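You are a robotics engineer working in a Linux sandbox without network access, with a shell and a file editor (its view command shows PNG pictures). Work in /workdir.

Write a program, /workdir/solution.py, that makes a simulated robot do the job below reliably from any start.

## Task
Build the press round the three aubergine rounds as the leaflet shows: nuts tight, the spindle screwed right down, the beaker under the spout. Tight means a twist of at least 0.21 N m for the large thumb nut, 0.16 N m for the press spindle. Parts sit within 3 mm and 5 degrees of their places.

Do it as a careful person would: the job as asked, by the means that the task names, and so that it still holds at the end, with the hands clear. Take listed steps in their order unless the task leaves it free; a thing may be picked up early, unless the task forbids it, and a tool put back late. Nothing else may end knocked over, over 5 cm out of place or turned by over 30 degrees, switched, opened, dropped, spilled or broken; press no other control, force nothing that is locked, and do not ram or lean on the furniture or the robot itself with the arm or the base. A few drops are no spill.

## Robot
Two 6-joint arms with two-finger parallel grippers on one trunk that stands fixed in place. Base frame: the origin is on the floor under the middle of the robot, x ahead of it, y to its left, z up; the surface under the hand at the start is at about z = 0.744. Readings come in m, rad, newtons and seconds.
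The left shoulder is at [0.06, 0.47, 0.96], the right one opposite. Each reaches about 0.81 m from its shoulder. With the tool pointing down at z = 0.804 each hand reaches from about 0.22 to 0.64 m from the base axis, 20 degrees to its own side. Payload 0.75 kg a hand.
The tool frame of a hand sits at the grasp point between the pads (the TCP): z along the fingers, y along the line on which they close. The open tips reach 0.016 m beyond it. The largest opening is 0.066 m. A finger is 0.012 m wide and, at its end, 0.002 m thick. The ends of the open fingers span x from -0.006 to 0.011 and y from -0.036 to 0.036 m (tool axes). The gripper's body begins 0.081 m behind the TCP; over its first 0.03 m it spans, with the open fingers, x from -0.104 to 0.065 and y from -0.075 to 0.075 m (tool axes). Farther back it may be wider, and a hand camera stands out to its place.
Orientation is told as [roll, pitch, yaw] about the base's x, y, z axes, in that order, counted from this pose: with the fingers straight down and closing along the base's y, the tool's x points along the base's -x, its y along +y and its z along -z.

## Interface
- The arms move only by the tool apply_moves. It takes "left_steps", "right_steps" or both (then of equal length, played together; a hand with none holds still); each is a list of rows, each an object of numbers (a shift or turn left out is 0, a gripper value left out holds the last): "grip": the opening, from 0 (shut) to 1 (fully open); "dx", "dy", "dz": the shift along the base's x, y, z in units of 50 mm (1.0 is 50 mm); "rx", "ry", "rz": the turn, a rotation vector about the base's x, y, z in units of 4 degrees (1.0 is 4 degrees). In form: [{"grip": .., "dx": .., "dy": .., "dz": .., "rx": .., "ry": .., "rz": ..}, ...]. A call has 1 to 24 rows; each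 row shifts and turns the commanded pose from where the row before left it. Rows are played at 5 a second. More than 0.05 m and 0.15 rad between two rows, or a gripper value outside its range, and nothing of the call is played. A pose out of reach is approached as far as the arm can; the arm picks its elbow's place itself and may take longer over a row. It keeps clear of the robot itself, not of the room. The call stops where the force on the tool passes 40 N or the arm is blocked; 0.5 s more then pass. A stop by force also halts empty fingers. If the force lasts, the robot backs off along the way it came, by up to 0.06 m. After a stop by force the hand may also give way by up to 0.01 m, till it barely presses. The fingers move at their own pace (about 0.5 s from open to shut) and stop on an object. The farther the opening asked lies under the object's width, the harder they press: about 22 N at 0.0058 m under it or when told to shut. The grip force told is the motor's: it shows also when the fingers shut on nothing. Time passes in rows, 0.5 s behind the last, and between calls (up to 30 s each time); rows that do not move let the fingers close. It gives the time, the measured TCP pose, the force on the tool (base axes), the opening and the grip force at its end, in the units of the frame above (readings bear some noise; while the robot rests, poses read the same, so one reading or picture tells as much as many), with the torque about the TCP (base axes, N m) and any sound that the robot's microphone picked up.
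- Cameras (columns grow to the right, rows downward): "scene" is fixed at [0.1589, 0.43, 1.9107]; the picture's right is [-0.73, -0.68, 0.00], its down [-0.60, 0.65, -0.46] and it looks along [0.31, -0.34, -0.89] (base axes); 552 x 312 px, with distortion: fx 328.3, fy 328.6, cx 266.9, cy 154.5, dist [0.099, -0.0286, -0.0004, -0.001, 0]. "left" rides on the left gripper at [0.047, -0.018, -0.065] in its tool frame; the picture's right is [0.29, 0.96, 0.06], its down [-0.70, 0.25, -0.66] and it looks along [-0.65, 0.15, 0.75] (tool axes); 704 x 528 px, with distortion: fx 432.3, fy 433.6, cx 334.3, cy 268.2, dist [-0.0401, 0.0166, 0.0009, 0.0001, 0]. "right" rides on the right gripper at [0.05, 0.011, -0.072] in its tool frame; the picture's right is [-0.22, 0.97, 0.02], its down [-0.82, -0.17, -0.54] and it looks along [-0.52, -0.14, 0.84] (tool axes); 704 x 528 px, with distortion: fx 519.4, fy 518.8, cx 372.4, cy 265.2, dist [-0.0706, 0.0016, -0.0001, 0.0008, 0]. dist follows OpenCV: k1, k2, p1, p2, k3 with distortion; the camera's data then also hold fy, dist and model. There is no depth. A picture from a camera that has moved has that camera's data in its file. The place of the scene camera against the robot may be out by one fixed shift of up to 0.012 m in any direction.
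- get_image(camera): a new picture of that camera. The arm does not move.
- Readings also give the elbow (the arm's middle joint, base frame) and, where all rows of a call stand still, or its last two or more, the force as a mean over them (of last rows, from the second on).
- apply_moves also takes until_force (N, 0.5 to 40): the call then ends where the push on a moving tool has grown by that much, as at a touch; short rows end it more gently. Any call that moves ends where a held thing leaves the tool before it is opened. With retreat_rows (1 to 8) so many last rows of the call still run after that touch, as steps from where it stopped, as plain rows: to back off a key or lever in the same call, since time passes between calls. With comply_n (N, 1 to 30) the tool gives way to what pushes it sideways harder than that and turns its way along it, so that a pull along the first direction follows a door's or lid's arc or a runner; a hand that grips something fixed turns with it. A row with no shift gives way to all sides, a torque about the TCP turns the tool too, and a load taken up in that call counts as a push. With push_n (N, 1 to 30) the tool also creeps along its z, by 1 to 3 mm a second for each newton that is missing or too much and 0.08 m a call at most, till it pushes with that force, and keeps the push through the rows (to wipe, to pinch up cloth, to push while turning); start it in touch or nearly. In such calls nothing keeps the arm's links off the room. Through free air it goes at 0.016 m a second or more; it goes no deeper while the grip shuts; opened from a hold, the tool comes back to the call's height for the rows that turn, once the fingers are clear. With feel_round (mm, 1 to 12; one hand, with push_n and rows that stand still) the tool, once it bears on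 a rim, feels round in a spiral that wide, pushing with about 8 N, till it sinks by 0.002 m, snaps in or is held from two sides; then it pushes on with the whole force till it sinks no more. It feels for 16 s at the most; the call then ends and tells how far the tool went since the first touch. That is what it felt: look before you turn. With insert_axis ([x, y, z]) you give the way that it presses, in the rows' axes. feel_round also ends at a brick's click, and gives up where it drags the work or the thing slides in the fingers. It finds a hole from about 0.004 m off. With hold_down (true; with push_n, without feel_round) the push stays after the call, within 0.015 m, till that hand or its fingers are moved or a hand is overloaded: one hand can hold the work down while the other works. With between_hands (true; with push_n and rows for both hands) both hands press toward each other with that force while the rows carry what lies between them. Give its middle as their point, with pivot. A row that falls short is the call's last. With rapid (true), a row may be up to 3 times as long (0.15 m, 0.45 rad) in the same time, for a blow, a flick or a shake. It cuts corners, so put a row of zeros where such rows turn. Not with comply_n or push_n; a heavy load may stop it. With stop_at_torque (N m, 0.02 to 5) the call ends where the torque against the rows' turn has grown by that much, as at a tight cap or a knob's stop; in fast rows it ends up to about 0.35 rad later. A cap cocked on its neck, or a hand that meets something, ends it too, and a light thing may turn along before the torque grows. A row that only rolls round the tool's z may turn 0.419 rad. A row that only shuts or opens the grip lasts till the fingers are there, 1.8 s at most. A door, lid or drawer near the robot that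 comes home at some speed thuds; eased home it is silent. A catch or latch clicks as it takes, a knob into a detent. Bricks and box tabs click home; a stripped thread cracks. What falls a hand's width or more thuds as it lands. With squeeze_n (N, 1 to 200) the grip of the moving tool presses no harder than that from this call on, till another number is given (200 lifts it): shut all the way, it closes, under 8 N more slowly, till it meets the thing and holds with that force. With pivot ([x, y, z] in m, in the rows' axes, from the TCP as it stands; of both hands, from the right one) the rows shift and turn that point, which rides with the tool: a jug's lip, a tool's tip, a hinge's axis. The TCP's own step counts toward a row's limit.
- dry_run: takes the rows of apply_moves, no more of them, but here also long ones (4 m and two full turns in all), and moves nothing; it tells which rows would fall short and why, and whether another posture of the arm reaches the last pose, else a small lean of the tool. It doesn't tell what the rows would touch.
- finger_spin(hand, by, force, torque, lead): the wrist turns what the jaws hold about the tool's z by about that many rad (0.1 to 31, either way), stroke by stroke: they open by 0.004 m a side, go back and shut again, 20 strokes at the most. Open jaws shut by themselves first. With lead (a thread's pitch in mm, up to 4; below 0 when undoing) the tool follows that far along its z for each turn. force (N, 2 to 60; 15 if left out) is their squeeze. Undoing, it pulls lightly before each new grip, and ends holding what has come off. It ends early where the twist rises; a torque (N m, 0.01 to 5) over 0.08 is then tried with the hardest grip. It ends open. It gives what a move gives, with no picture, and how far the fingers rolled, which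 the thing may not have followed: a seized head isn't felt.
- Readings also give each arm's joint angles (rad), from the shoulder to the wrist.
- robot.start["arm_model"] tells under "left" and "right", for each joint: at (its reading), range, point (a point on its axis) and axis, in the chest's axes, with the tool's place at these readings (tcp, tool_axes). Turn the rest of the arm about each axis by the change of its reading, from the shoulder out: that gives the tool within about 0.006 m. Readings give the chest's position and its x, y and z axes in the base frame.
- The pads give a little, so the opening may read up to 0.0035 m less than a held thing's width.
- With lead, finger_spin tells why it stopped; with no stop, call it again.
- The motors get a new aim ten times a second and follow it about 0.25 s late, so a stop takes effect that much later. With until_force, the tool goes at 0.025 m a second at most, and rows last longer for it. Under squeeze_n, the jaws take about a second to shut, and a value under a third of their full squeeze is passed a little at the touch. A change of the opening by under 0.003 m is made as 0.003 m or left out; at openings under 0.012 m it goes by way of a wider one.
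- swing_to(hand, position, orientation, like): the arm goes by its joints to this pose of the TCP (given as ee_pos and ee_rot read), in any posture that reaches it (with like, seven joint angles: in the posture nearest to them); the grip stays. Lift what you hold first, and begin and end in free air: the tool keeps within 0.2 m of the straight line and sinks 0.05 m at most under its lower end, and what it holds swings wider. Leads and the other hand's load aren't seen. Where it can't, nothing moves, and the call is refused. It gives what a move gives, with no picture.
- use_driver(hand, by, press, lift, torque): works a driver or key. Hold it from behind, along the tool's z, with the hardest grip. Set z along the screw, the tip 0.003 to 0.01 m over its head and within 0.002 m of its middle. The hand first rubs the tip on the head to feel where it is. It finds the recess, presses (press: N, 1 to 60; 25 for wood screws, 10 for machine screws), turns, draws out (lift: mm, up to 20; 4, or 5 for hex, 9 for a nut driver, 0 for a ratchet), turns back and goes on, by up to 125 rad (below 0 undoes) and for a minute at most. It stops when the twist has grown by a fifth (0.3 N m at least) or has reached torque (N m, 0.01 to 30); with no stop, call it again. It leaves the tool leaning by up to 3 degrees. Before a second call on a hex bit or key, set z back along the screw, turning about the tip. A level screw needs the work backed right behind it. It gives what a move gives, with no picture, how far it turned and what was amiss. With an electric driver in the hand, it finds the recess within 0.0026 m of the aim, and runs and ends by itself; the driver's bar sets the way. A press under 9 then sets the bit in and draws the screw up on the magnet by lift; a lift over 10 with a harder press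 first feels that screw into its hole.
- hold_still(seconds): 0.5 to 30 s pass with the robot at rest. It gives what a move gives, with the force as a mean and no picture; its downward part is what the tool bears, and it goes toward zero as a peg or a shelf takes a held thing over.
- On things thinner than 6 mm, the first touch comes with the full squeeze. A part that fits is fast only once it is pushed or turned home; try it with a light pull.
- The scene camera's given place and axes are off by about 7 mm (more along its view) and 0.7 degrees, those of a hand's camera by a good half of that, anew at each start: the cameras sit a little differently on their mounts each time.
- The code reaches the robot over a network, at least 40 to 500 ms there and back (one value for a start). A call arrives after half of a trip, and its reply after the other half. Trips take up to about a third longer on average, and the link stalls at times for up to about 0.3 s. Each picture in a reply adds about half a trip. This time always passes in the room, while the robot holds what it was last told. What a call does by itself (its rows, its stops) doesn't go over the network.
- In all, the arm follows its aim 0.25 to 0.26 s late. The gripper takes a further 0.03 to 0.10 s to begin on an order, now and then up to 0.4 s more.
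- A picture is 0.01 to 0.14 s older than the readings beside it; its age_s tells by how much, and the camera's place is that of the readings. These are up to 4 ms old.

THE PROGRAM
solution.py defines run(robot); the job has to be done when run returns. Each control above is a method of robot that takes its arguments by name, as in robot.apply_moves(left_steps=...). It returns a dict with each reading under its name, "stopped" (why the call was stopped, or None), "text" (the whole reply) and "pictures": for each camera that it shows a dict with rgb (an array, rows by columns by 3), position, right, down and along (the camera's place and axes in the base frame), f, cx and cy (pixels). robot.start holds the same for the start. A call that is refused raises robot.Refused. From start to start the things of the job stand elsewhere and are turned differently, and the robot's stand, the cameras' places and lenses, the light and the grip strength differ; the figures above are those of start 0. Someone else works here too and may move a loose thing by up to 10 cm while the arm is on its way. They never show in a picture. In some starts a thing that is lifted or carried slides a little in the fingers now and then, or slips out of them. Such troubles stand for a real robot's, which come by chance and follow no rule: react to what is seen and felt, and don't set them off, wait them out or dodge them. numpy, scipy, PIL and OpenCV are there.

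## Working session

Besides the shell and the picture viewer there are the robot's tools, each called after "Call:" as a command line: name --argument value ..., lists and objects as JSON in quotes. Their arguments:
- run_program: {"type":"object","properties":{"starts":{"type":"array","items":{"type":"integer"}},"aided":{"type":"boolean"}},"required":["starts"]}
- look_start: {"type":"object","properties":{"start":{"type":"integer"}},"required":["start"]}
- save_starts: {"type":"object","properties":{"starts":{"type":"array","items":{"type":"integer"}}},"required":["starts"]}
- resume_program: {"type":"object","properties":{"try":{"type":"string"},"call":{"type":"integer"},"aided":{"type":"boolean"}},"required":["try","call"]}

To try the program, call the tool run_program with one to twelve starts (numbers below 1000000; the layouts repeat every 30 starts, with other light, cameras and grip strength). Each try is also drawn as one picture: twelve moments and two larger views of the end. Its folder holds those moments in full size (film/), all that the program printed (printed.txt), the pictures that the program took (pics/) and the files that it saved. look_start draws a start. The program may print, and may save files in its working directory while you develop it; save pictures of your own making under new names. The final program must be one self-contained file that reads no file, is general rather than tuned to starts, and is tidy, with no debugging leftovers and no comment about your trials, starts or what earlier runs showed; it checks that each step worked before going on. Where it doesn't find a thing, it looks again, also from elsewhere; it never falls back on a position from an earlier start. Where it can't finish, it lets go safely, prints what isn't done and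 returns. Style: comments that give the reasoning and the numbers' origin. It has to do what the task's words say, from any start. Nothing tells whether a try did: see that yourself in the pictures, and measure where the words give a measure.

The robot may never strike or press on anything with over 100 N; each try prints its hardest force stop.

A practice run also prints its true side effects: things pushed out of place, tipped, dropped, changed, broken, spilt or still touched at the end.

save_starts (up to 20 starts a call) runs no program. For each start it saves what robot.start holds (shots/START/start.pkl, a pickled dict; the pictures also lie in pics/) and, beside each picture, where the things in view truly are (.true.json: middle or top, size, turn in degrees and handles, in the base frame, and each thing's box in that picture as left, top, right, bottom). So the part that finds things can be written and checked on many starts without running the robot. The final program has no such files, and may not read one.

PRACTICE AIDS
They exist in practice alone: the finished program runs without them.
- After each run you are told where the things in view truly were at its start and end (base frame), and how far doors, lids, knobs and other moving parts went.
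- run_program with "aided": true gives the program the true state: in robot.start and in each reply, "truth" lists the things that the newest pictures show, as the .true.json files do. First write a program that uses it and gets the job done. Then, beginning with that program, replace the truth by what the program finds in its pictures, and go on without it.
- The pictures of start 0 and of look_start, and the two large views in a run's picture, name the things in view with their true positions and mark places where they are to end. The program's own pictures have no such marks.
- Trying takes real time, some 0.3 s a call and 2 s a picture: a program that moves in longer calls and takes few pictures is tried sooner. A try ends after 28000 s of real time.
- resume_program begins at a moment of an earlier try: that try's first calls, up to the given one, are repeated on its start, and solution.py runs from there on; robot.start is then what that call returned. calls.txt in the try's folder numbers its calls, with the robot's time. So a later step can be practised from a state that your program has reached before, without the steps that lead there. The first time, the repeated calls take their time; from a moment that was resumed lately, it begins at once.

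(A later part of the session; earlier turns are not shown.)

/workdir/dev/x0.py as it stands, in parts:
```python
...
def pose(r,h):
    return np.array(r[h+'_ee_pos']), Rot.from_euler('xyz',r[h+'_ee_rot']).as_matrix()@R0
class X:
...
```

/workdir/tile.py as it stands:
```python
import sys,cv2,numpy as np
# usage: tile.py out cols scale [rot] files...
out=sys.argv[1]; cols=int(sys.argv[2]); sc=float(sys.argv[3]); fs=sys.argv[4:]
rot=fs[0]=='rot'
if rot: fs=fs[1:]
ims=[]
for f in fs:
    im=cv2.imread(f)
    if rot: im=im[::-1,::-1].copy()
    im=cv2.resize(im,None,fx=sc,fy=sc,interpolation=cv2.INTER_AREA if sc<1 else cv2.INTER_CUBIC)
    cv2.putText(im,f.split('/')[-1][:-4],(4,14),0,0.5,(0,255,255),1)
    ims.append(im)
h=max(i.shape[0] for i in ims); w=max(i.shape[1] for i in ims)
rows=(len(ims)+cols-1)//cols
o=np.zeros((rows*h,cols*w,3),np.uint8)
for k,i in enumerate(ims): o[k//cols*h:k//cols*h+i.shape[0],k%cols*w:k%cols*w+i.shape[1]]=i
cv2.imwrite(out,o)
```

View /workdir/tmp/a.png

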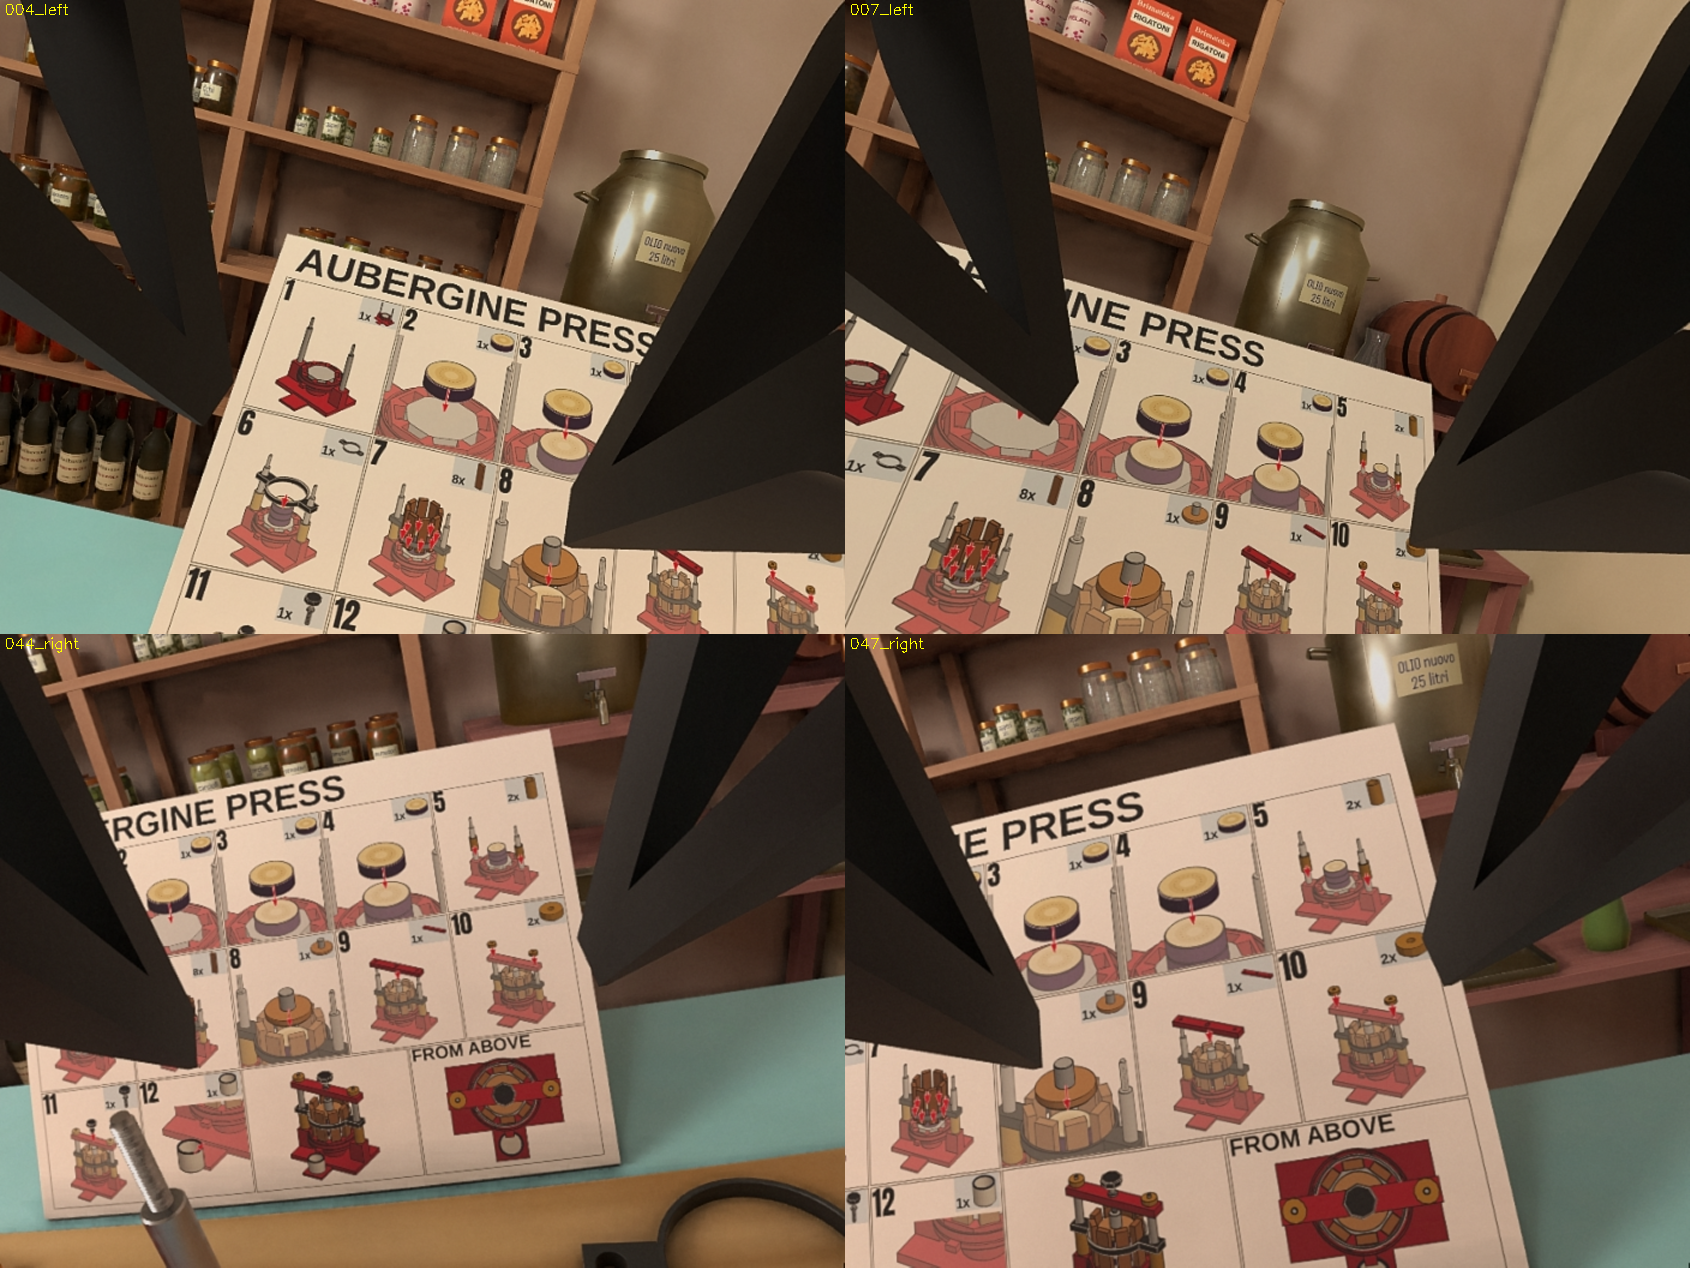

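View /workdir/tmp/b.png

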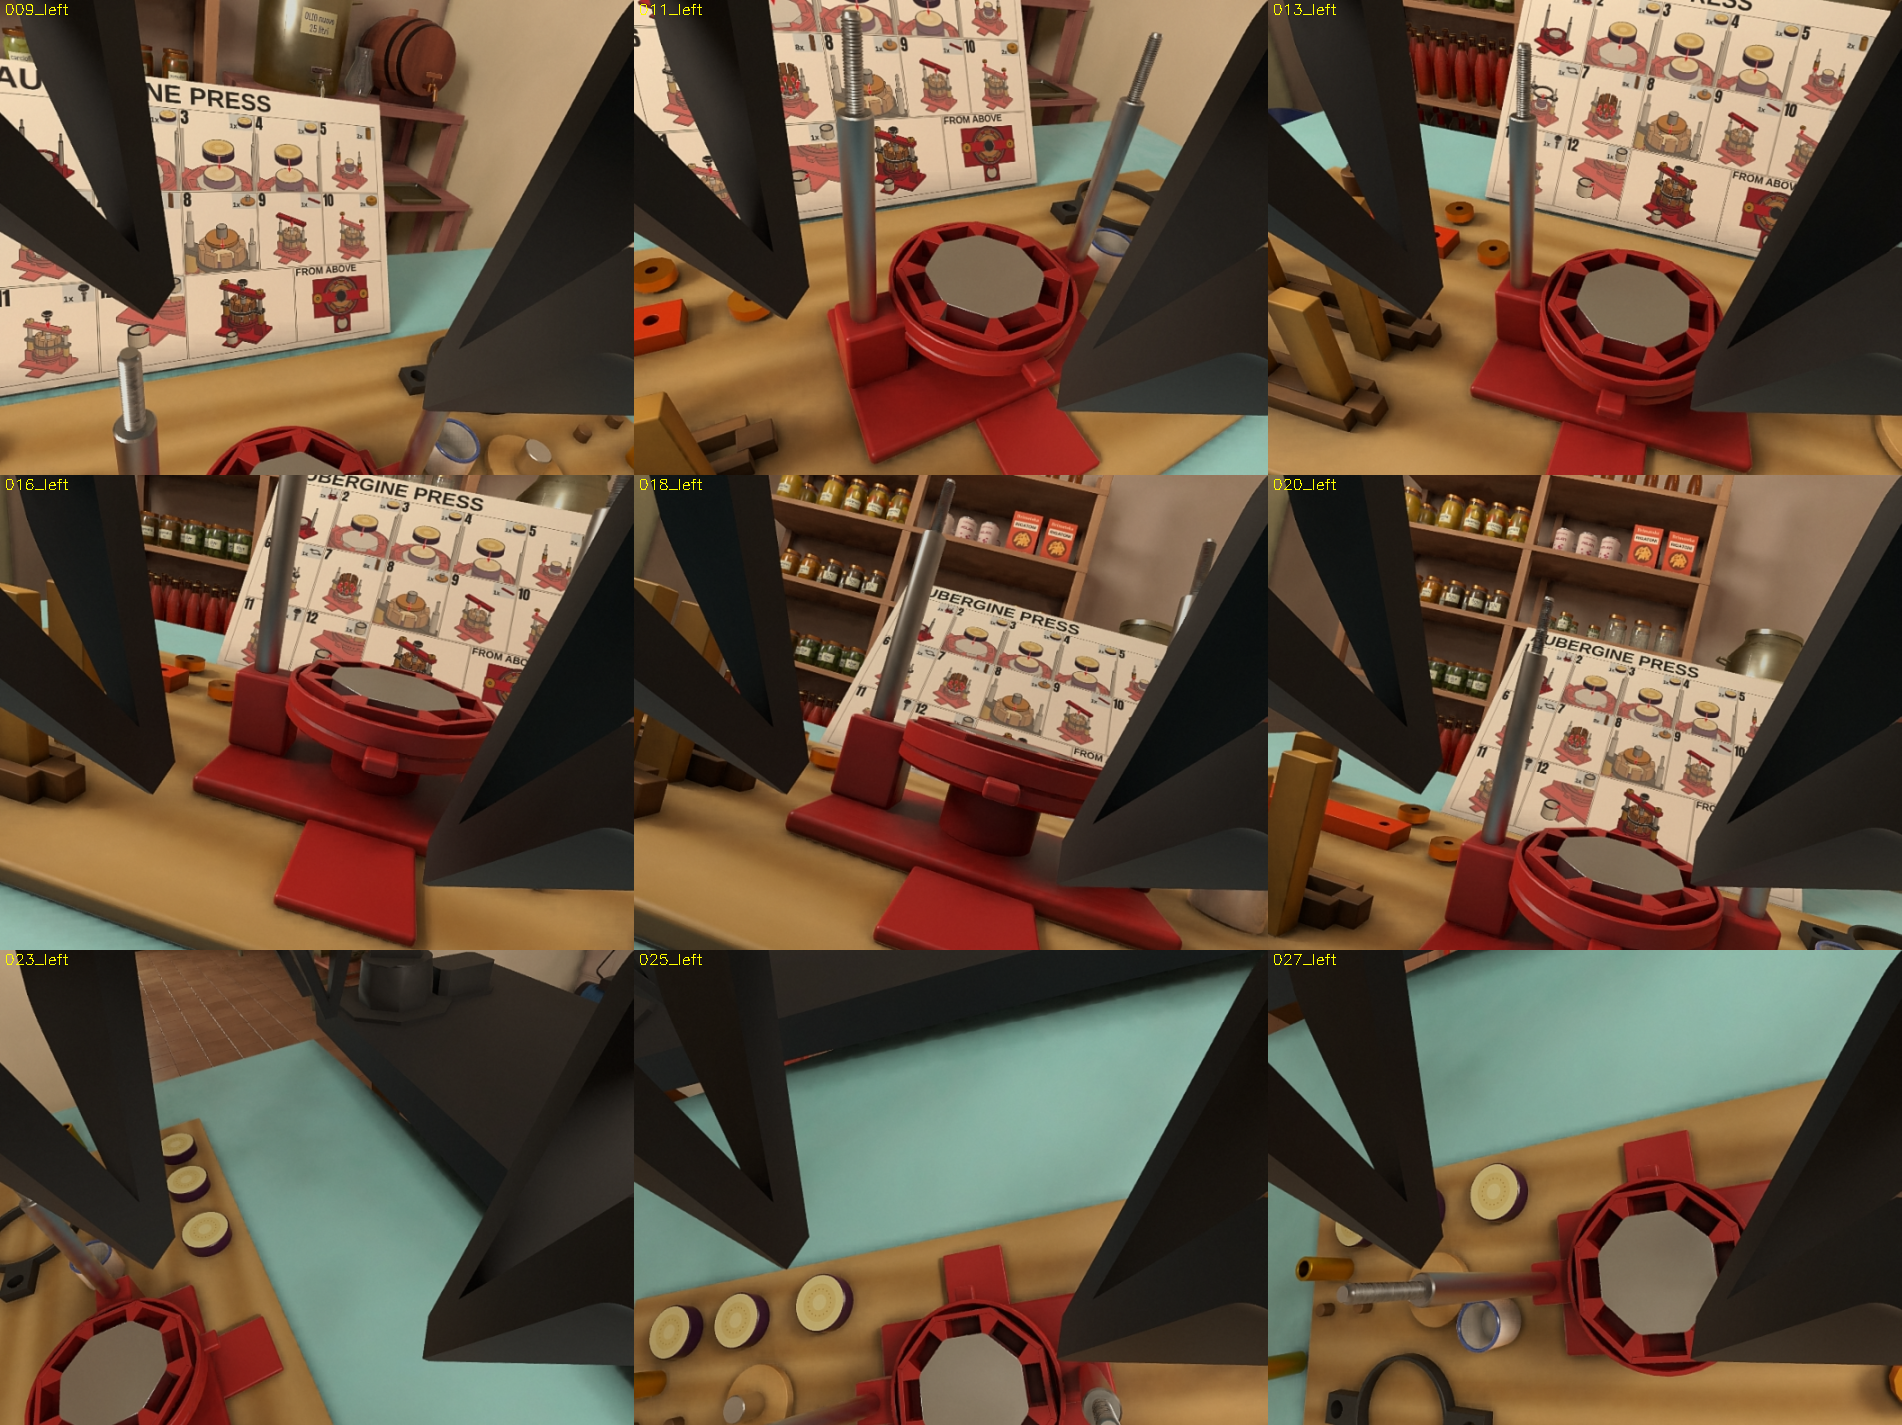

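```bash
cd /workdir && P=runs/005_start0/pics; python3 tile.py tmp/a.png 3 0.9 rot $P/030*.png $P/032*.png $P/034*.png $P/038*.png $P/041*.png $P/051*.png $P/056*.png $P/058*.png $P/060*.png; python3 -c "
import pickle
L=pickle.load(open('runs/005_start0/log.pkl','rb'))
for l in L: print(len(l['truth']), set(t['name'] for t in l['truth'])-set(t['name'] for t in L[0]['truth']))
for l in L:
  for t in l['truth']:
    if t['name'] not in set(t['name'] for t in L[0]['truth']): print(t)
" | sort | uniq
```

```text
16 set()
```

View /workdir/tmp/a.png

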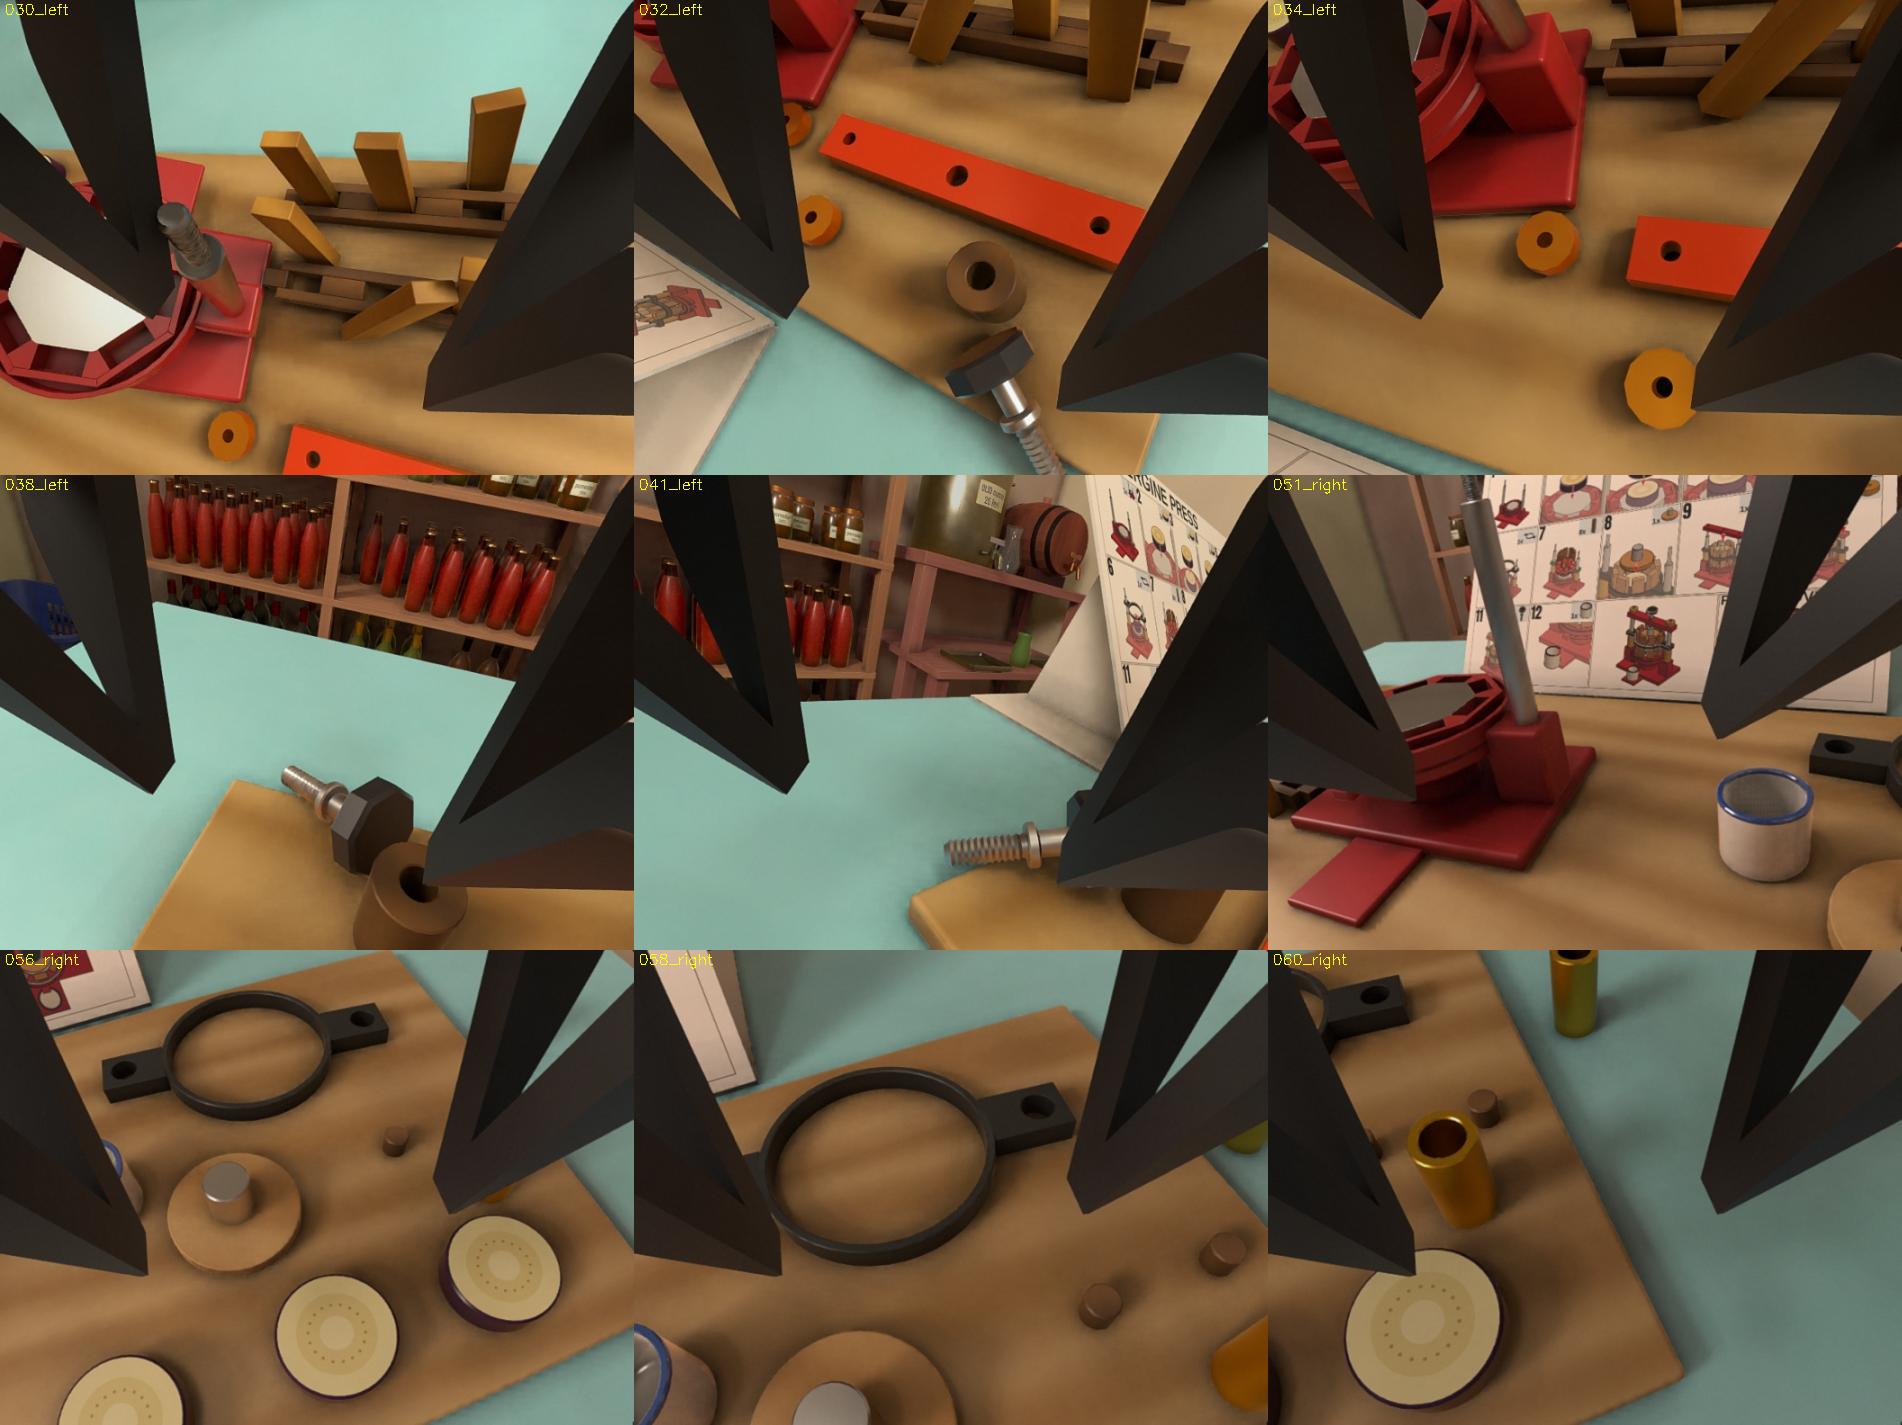

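```bash
cd /workdir && python3 -c "
import cv2,numpy as np,glob
fs=['runs/005_start0/pics/000_scene.png','runs/005_start0/pics/061_scene.png']+sorted(glob.glob('runs/005_start0/film/*'))[4:8]
print(fs,[cv2.imread(f).shape for f in fs])
ims=[cv2.resize(cv2.resize(cv2.imread(f),(552,312))[70:270,140:340],None,fx=3,fy=3,interpolation=cv2.INTER_CUBIC) for f in fs]
cv2.imwrite('tmp/a.png',np.vstack([np.hstack(ims[:3]),np.hstack(ims[3:])]))
"; cat runs/005_start0/pics/030_left.json
```

```text
['runs/005_start0/pics/000_scene.png', 'runs/005_start0/pics/061_scene.png', 'runs/005_start0/film/04_26s.png', 'runs/005_start0/film/05_32s.png', 'runs/005_start0/film/06_32s.png', 'runs/005_start0/film/07_39s.png'] [(312, 552, 3), (312, 552, 3), (400, 640, 3), (400, 640, 3), (400, 640, 3), (400, 640, 3)]
{"position": [0.5609, 0.318, 1.02], "right": [0.2378, -0.9348, 0.2639], "down": [-0.9342, -0.1458, 0.3254], "along": [-0.2657, -0.3239, -0.908], "f": 432.3, "cx": 334.3, "cy": 268.2, "fy": 433.6, "dist": [-0.0401, 0.0166, 0.0009, 0.0001, 0], "model": "radial", "age_s": 0.021}
```

View /workdir/tmp/a.png

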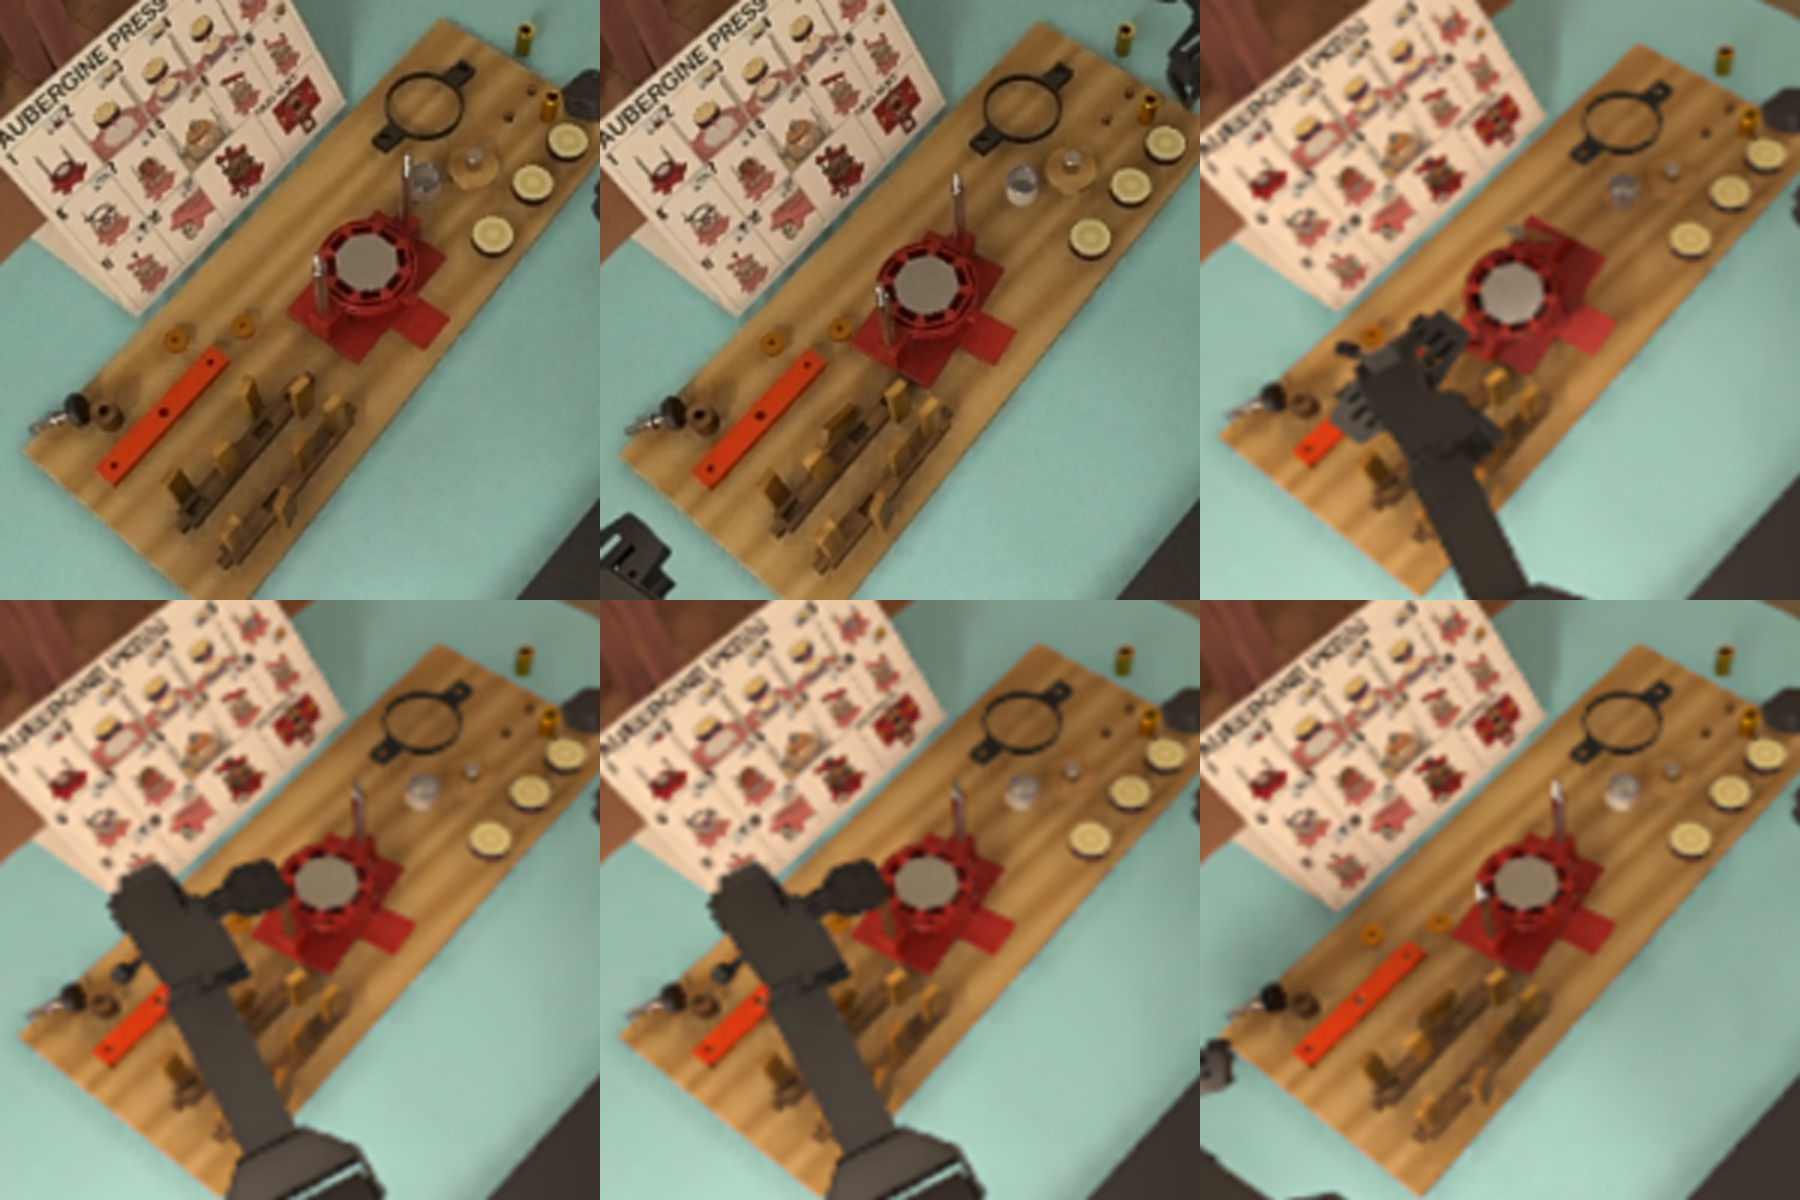

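```bash
cd /workdir
python3 -c "
import json,pickle,numpy as np
for s in range(30):
    T=json.load(open(f'shots/{s}/pics/000_scene.true.json'))['things']
    g=lambda n:[t for t in T if t['name']==n]
    f=lambda t:(t['centre'],t['yaw'],t['tilt'])
    print(s,len(T),[t['size'][0] for t in g('press crossbar')],g('aubergine round')[0]['foot_top_z'][0],'bar',[f(t) for t in g('press crossbar')],'hoop',[f(t) for t in g('press hoop')],'sl',[(t['centre'],t['tilt']) for t in g('post sleeve')],[ (t['name'],t['centre'],t['size'],t['yaw'],t['tilt']) for t in T if t['name'] in ('drip beaker','large thumb nut','press spindle') or (t['tilt'] and t['name'] in('press stave','pressing plate','aubergine round'))])
"
python3 -c "
import pickle,numpy as np,sys
sys.path.insert(0,'dev')
from x0 import *
np.set_printoptions(precision=3,suppress=True,linewidth=200)
for s in range(0,30,3):
  d=pickle.load(open(f'shots/{s}/start.pkl','rb'))
  for h in ['left','right']:
    p,R=pose(d,h); c=d['pictures'][h]
    print(s,h,R.T@(c['position']-p),R.T@c['right'],R.T@c['along'],c['f'])
"
```

```text
0 16 [0.194] 0.756 bar [([0.614, 0.328, 0.763], -85.0, 0)] hoop [([0.688, -0.216, 0.762], -90.0, 0)] sl [([0.552, -0.322, 0.779], 0), ([0.656, -0.395, 0.768], 0)] []
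1 16 [0.198] 0.746 bar [([0.573, 0.265, 0.754], 114.0, 0)] hoop [([0.744, -0.291, 0.753], 177.0, 0)] sl [([0.559, -0.358, 0.77], 0), ([0.625, -0.396, 0.77], 0)] []
2 16 [0.206] 0.742 bar [([0.586, 0.335, 0.75], 108.0, 0)] hoop [([0.701, -0.196, 0.749], 88.0, 0)] sl [([0.661, -0.341, 0.767], 0), ([0.56, -0.355, 0.767], 0)] []
3 16 [0.193] 0.742 bar [([0.587, 0.352, 0.749], 68.0, 0)] hoop [([0.698, -0.244, 0.748], 83.0, 0)] sl [([0.522, -0.29, 0.765], 0), ([0.574, -0.366, 0.742], 90)] []
4 16 [0.192] 0.756 bar [([0.598, 0.194, 0.764], 75.0, 0)] hoop [([0.599, -0.36, 0.763], 94.0, 0)] sl [([0.52, -0.422, 0.78], 0), ([0.496, -0.525, 0.768], 0)] []
5 16 [0.2] 0.747 bar [([0.564, 0.354, 0.755], 82.0, 0)] hoop [([0.718, -0.228, 0.754], -142.0, 0)] sl [([0.559, -0.234, 0.772], 0), ([0.586, -0.364, 0.76], 0)] []
6 16 [0.19] 0.75 bar [([0.599, 0.452, 0.755], 109.0, 5)] hoop [([0.654, -0.23, 0.756], 99.0, 0)] sl [([0.594, -0.297, 0.773], 0), ([0.515, -0.301, 0.773], 0)] []
7 16 [0.192] 0.746 bar [([0.581, 0.216, 0.753], 111.0, 0)] hoop [([0.632, -0.286, 0.752], 74.0, 0)] sl [([0.63, -0.489, 0.746], 90), ([0.485, -0.476, 0.758], 0)] []
8 16 [0.196] 0.743 bar [([0.627, 0.271, 0.751], -77.0, 0)] hoop [([0.718, -0.37, 0.75], 94.0, 0)] sl [([0.551, -0.34, 0.767], 0), ([0.603, -0.455, 0.743], 90)] []
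9 16 [0.192] 0.751 bar [([0.615, 0.465, 0.752], -9.0, 24)] hoop [([0.678, -0.251, 0.757], -66.0, 0)] sl [([0.607, -0.398, 0.763], 0), ([0.688, -0.377, 0.774], 0)] []
10 16 [0.201] 0.758 bar [([0.641, 0.285, 0.766], -95.0, 0)] hoop [([0.709, -0.254, 0.765], -53.0, 0)] sl [([0.528, -0.359, 0.782], 0), ([0.577, -0.417, 0.782], 0)] []
11 16 [0.195] 0.76 bar [([0.616, 0.27, 0.768], 105.0, 0)] hoop [([0.774, -0.326, 0.765], -101.0, 10)] sl [([0.658, -0.396, 0.772], 0), ([0.572, -0.311, 0.784], 0)] []
12 16 [0.203] 0.745 bar [([0.625, 0.296, 0.753], -72.0, 0)] hoop [([0.629, -0.246, 0.752], -144.0, 0)] sl [([0.55, -0.355, 0.77], 0), ([0.495, -0.296, 0.77], 0)] []
13 16 [0.202] 0.744 bar [([0.566, 0.418, 0.75], -100.0, 6)] hoop [([0.693, -0.288, 0.751], -93.0, 0)] sl [([0.654, -0.42, 0.768], 0), ([0.542, -0.38, 0.768], 0)] []
14 16 [0.199] 0.756 bar [([0.624, 0.318, 0.764], -70.0, 0)] hoop [([0.692, -0.151, 0.763], -57.0, 0)] sl [([0.533, -0.222, 0.78], 0), ([0.594, -0.279, 0.78], 0)] []
15 16 [0.197] 0.746 bar [([0.6, 0.323, 0.753], -116.0, 0)] hoop [([0.646, -0.195, 0.752], -119.0, 0)] sl [([0.597, -0.36, 0.769], 0), ([0.492, -0.32, 0.769], 0)] []
16 16 [0.206] 0.747 bar [([0.625, 0.373, 0.755], 86.0, 0)] hoop [([0.742, -0.214, 0.754], -93.0, 0)] sl [([0.65, -0.316, 0.772], 0), ([0.574, -0.328, 0.772], 0)] []
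17 16 [0.192] 0.754 bar [([0.62, 0.42, 0.762], 154.0, 0)] hoop [([0.669, -0.239, 0.761], 68.0, 0)] sl [([0.616, -0.371, 0.778], 0), ([0.559, -0.333, 0.778], 0)] []
18 16 [0.193] 0.758 bar [([0.612, 0.402, 0.765], 107.0, 0)] hoop [([0.649, -0.136, 0.764], 87.0, 0)] sl [([0.636, -0.283, 0.781], 0), ([0.575, -0.306, 0.77], 0)] []
19 16 [0.191] 0.745 bar [([0.627, 0.49, 0.748], -2.0, 35)] hoop [([0.741, -0.275, 0.751], -18.0, 0)] sl [([0.558, -0.341, 0.768], 0), ([0.607, -0.357, 0.757], 0)] []
20 16 [0.2] 0.754 bar [([0.551, 0.368, 0.762], -61.0, 0)] hoop [([0.739, -0.244, 0.761], 18.0, 0)] sl [([0.56, -0.244, 0.778], 0), ([0.595, -0.335, 0.766], 0)] []
21 16 [0.193] 0.752 bar [([0.593, 0.478, 0.749], -177.0, 0)] hoop [([0.675, -0.214, 0.759], 127.0, 0)] sl [([0.559, -0.418, 0.764], 0), ([0.634, -0.406, 0.764], 0)] []
22 16 [0.195] 0.757 bar [([0.532, 0.422, 0.765], -73.0, 0)] hoop [([0.696, -0.13, 0.764], 76.0, 0)] sl [([0.597, -0.274, 0.757], 90), ([0.664, -0.26, 0.769], 0)] []
23 16 [0.205] 0.745 bar [([0.618, 0.43, 0.753], 169.0, 0)] hoop [([0.685, -0.243, 0.752], 81.0, 0)] sl [([0.612, -0.31, 0.77], 0), ([0.611, -0.375, 0.77], 0)] []
24 16 [0.198] 0.747 bar [([0.644, 0.468, 0.754], 77.0, 0)] hoop [([0.677, -0.197, 0.753], 121.0, 0)] sl [([0.579, -0.246, 0.771], 0), ([0.602, -0.381, 0.759], 0)] []
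25 16 [0.199] 0.761 bar [([0.619, 0.341, 0.768], -84.0, 0)] hoop [([0.75, -0.313, 0.767], 131.0, 0)] sl [([0.628, -0.41, 0.785], 0), ([0.53, -0.404, 0.785], 0)] []
26 16 [0.191] 0.756 bar [([0.62, 0.467, 0.76], 14.0, 9)] hoop [([0.697, -0.326, 0.763], 170.0, 0)] sl [([0.582, -0.346, 0.78], 0), ([0.49, -0.364, 0.78], 0)] []
27 16 [0.199] 0.752 bar [([0.629, 0.303, 0.76], -80.0, 0)] hoop [([0.667, -0.227, 0.759], -120.0, 0)] sl [([0.516, -0.404, 0.764], 0), ([0.568, -0.425, 0.752], 90)] []
28 16 [0.203] 0.744 bar [([0.605, 0.381, 0.751], -125.0, 0)] hoop [([0.7, -0.24, 0.75], 60.0, 0)] sl [([0.539, -0.363, 0.768], 0), ([0.665, -0.408, 0.756], 0)] []
29 16 [0.199] 0.742 bar [([0.522, 0.449, 0.749], -78.0, 0)] hoop [([0.67, -0.118, 0.748], 114.0, 0)] sl [([0.542, -0.186, 0.766], 0), ([0.557, -0.29, 0.754], 0)] []
0 left [ 0.047 -0.018 -0.066] [0.286 0.956 0.064] [-0.65   0.145  0.746] 432.3
0 right [ 0.05   0.011 -0.073] [-0.223  0.974  0.025] [-0.525 -0.142  0.839] 519.4
3 left [ 0.054 -0.012 -0.068] [ 0.262  0.964 -0.044] [-0.548  0.186  0.815] 443.9
3 right [ 0.051  0.016 -0.068] [-0.204  0.979 -0.01 ] [-0.521 -0.1    0.848] 527.1
6 left [ 0.051 -0.013 -0.071] [0.31  0.947 0.082] [-0.618  0.135  0.775] 487.1
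6 right [ 0.048  0.017 -0.071] [-0.276  0.96   0.057] [-0.569 -0.211  0.795] 482.2
9 left [ 0.046 -0.006 -0.068] [ 0.224  0.974 -0.012] [-0.548  0.136  0.825] 522.8
9 right [ 0.053  0.02  -0.07 ] [-0.306  0.952  0.021] [-0.558 -0.197  0.806] 440.3
12 left [ 0.051 -0.007 -0.067] [0.283 0.957 0.062] [-0.609  0.13   0.782] 411.0
12 right [ 0.054  0.013 -0.068] [-0.311  0.947 -0.083] [-0.629 -0.139  0.765] 477.1
15 left [ 0.047 -0.013 -0.07 ] [ 0.302  0.953 -0.02 ] [-0.565  0.196  0.801] 422.5
15 right [ 0.057  0.013 -0.072] [-0.332  0.943 -0.029] [-0.58  -0.179  0.795] 430.2
18 left [ 0.051 -0.008 -0.073] [ 0.318  0.948 -0.008] [-0.495  0.174  0.851] 433.7
18 right [ 0.05   0.008 -0.071] [-0.229  0.973 -0.002] [-0.628 -0.146  0.765] 485.5
21 left [ 0.049 -0.012 -0.067] [ 0.206  0.976 -0.071] [-0.506  0.168  0.846] 514.7
21 right [ 0.056  0.016 -0.072] [-0.152  0.988  0.006] [-0.585 -0.095  0.806] 545.2
24 left [ 0.054 -0.014 -0.07 ] [ 0.251  0.967 -0.052] [-0.566  0.19   0.802] 504.8
24 right [ 0.055  0.016 -0.071] [-0.292  0.957  0.003] [-0.595 -0.184  0.782] 500.1
27 left [ 0.055 -0.015 -0.073] [ 0.146  0.989 -0.017] [-0.61   0.104  0.785] 476.5
27 right [ 0.056  0.013 -0.072] [-0.337  0.942  0.007] [-0.607 -0.223  0.763] 526.8
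```

```bash
cd /workdir && cat > dev/v0.py <<'EOF'
import numpy as np, cv2
from scipy.spatial.transform import Rotation as Rot
def frame(R=None,p=(0,0,0)):
    T=np.eye(4)
    if R is not None: T[:3,:3]=R
    T[:3,3]=p
    return T
def inv(T): return frame(T[:3,:3].T,-T[:3,:3].T@T[:3,3])
def put(T,P): return np.asarray(P)@T[:3,:3].T+T[:3,3]
def rv(v): return cv2.Rodrigues(np.asarray(v,float))[0]
def vec(R): return Rot.from_matrix(R).as_rotvec()
def twist(x): return frame(rv(x[3:6]),x[:3])
def unit(v): return v/(np.linalg.norm(v,axis=-1,keepdims=True)+1e-12)
class Pic:
    def __init__(s,d):
        s.rgb=np.asarray(d['rgb']); s.f=np.array([d['f'],d['fy']]); s.c=np.array([d['cx'],d['cy']]); s.k=np.array(d['dist'])
        R=np.c_[d['right'],d['down'],d['along']]; u,_,vt=np.linalg.svd(R)
        s.told=frame(u@vt,d['position']); s.T=s.told.copy()
        s.im=cv2.GaussianBlur(np.log(s.rgb.astype(np.float32)+20),(0,0),0.7)
    def px(s,Q):
        x=Q[...,:2]/np.maximum(Q[...,2:],1e-3); r2=np.minimum((x*x).sum(-1,keepdims=True),1.6); k=s.k
        xy=x[...,:1]*x[...,1:]
        t=np.concatenate([2*k[2]*xy+k[3]*(r2+2*x[...,:1]**2),k[2]*(r2+2*x[...,1:]**2)+2*k[3]*xy],-1)
        return (x*(1+k[0]*r2+k[1]*r2*r2)+t)*s.f+s.c
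    def proj(s,P): return s.px(put(inv(s.T),P))
    def ray(s,uv):
        K=np.array([[s.f[0],0,s.c[0]],[0,s.f[1],s.c[1]],[0,0,1]])
        x=cv2.undistortPoints(np.asarray(uv,float).reshape(-1,1,2),K,s.k).reshape(-1,2)
        return np.c_[x,np.ones(len(x))]@s.T[:3,:3].T
    def onz(s,uv,z):
        d=s.ray(uv); return s.T[:3,3]+d*((z-s.T[2,3])/d[:,2:])
EOF
cat > dev/m1.py <<'EOF'
import sys,pickle; sys.path.insert(0,'dev')
from v0 import *
from scipy.optimize import least_squares
np.set_printoptions(precision=4,suppress=True,linewidth=200)
L=pickle.load(open('runs/005_start0/log.pkl','rb'))
def t(cell,*pts):
    return [None if p is None else (703-(p[0]-634*(cell%3))/0.9,527-(p[1]-475*(cell//3))/0.9) for p in pts]
# studL, shL, footL, studR, shR, footR, centre, plate nearL, plate nearR, padL, padR
obs={4:t(1,(849,12),(854,116),(862,316),(1156,33),(1135,101),(1079,257),(984,271),(869,455),None,None,None),
5:t(2,(1524,43),(1523,117),(1521,284),None,None,None,(1633,304),(1471,386),(1751,462),None,None),
7:t(4,(950,479),(934,531),(883,717),(1209,540),(1193,596),None,None,(788,814),(1180,940),(874,930),None),
9:t(6,None,None,(110,1290),None,None,None,(113,1374),None,(195,1287),(283,1370),(262,1316)),
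11:t(8,None,None,None,(1345,1293),(1428,1288),(1550,1283),(1657,1273),None,(1558,1212),(1687,1132),(1624,1143))}
P={k:Pic(L[k]['pic']) for k in obs}
def model(x):
    y,z1,z2,z3,z4,a,b,c,d=x
    return np.array([[0,y,z1],[0,y,z2],[0,y,z3],[0,-y,z1],[0,-y,z2],[0,-y,z3],[0,0,z4],[-a,b,.01],[-a,-b,.01],[-c,d,.004],[-c,-d,.004]])*.94
def res(x):
    B=frame(rv([0,0,x[2]]),[x[0],x[1],0.756]); W=put(B,model(x[3:12])); r=[]
    for i,k in enumerate(obs):
        e=x[12+6*i:18+6*i]; P[k].T=frame(rv(e[3:])@P[k].told[:3,:3],P[k].told[:3,3]+e[:3])
        for w,o in zip(P[k].proj(W),obs[k]):
            if o: r+=list(w-o)
        r+=list(e[:3]/0.004)+list(e[3:]/0.05)
    return np.array(r)
s=least_squares(res,np.r_[.55,.04,.09,.085,.2,.17,.06,.066,.06,.1,.11,.025,np.zeros(30)],loss='soft_l1')
print(s.x[:12]); print(s.x[12:].reshape(-1,6)); print(s.fun.round(1))
EOF
python3 dev/m1.py; python3 -c "
import cv2,numpy as np
a=cv2.imread('runs/005_start0/pics/011_left.png')[::-1,::-1][230:450,260:520]
b=cv2.imread('runs/005_start0/pics/027_left.png')[::-1,::-1][250:470,290:550]
c=cv2.imread('runs/005_start0/pics/054_right.png')[::-1,::-1]
d=cv2.imread('runs/005_start0/pics/049_right.png')[::-1,::-1]
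top=cv2.resize(np.hstack([a,b]),(1408,596),interpolation=cv2.INTER_CUBIC)
cv2.imwrite('tmp/a.png',np.vstack([top,np.hstack([c,d])]))
"
```

```text
[0.5547 0.0309 0.0448 0.0846 0.2291 0.1902 0.0648 0.07   0.0589 0.0989 0.1189 0.0294]
[[ 0.007  -0.0075  0.0079 -0.0062  0.0189  0.0076]
 [ 0.001  -0.      0.0048 -0.0037  0.0016 -0.0111]
 [ 0.0025  0.0041  0.0063 -0.024   0.0032 -0.0094]
 [-0.0082  0.0265 -0.0116 -0.1088  0.037   0.0585]
 [-0.0045 -0.0058  0.0008 -0.0129  0.0324 -0.0062]]
[  -0.    -0.3    0.5    1.6   -1.8    2.4   -1.5    0.7    3.1   -0.6    4.8   -0.6    0.    -6.5   -0.8   -0.3    1.7   -1.9    2.    -0.1    0.4    0.2   -0.2   -0.5    0.     0.3   -0.1    2.
    0.7    0.8   -0.2   -1.4   -0.1   -0.4    0.2   -0.     1.2   -0.1    0.    -0.2   -0.6    0.4   -0.2   -3.3    2.7   -0.1    0.2    1.8    0.2   -2.    -0.7    3.4   -0.5    0.5    0.4   -0.7
    0.6    1.     1.6   -0.5    0.1   -0.2   -1.4 -205.1   -0.1   18.8    0.2    1.6    6.1    0.2   -0.1   -2.9   -2.     6.6   -2.9   -2.2    0.7    1.2   -1.1    0.3    4.4   -1.     1.9    0.7
   -0.     1.4    0.1   -5.9   -1.1    1.2   -0.4   -1.    -1.1   -1.4    0.2   -0.3    0.6   -0.1]
```

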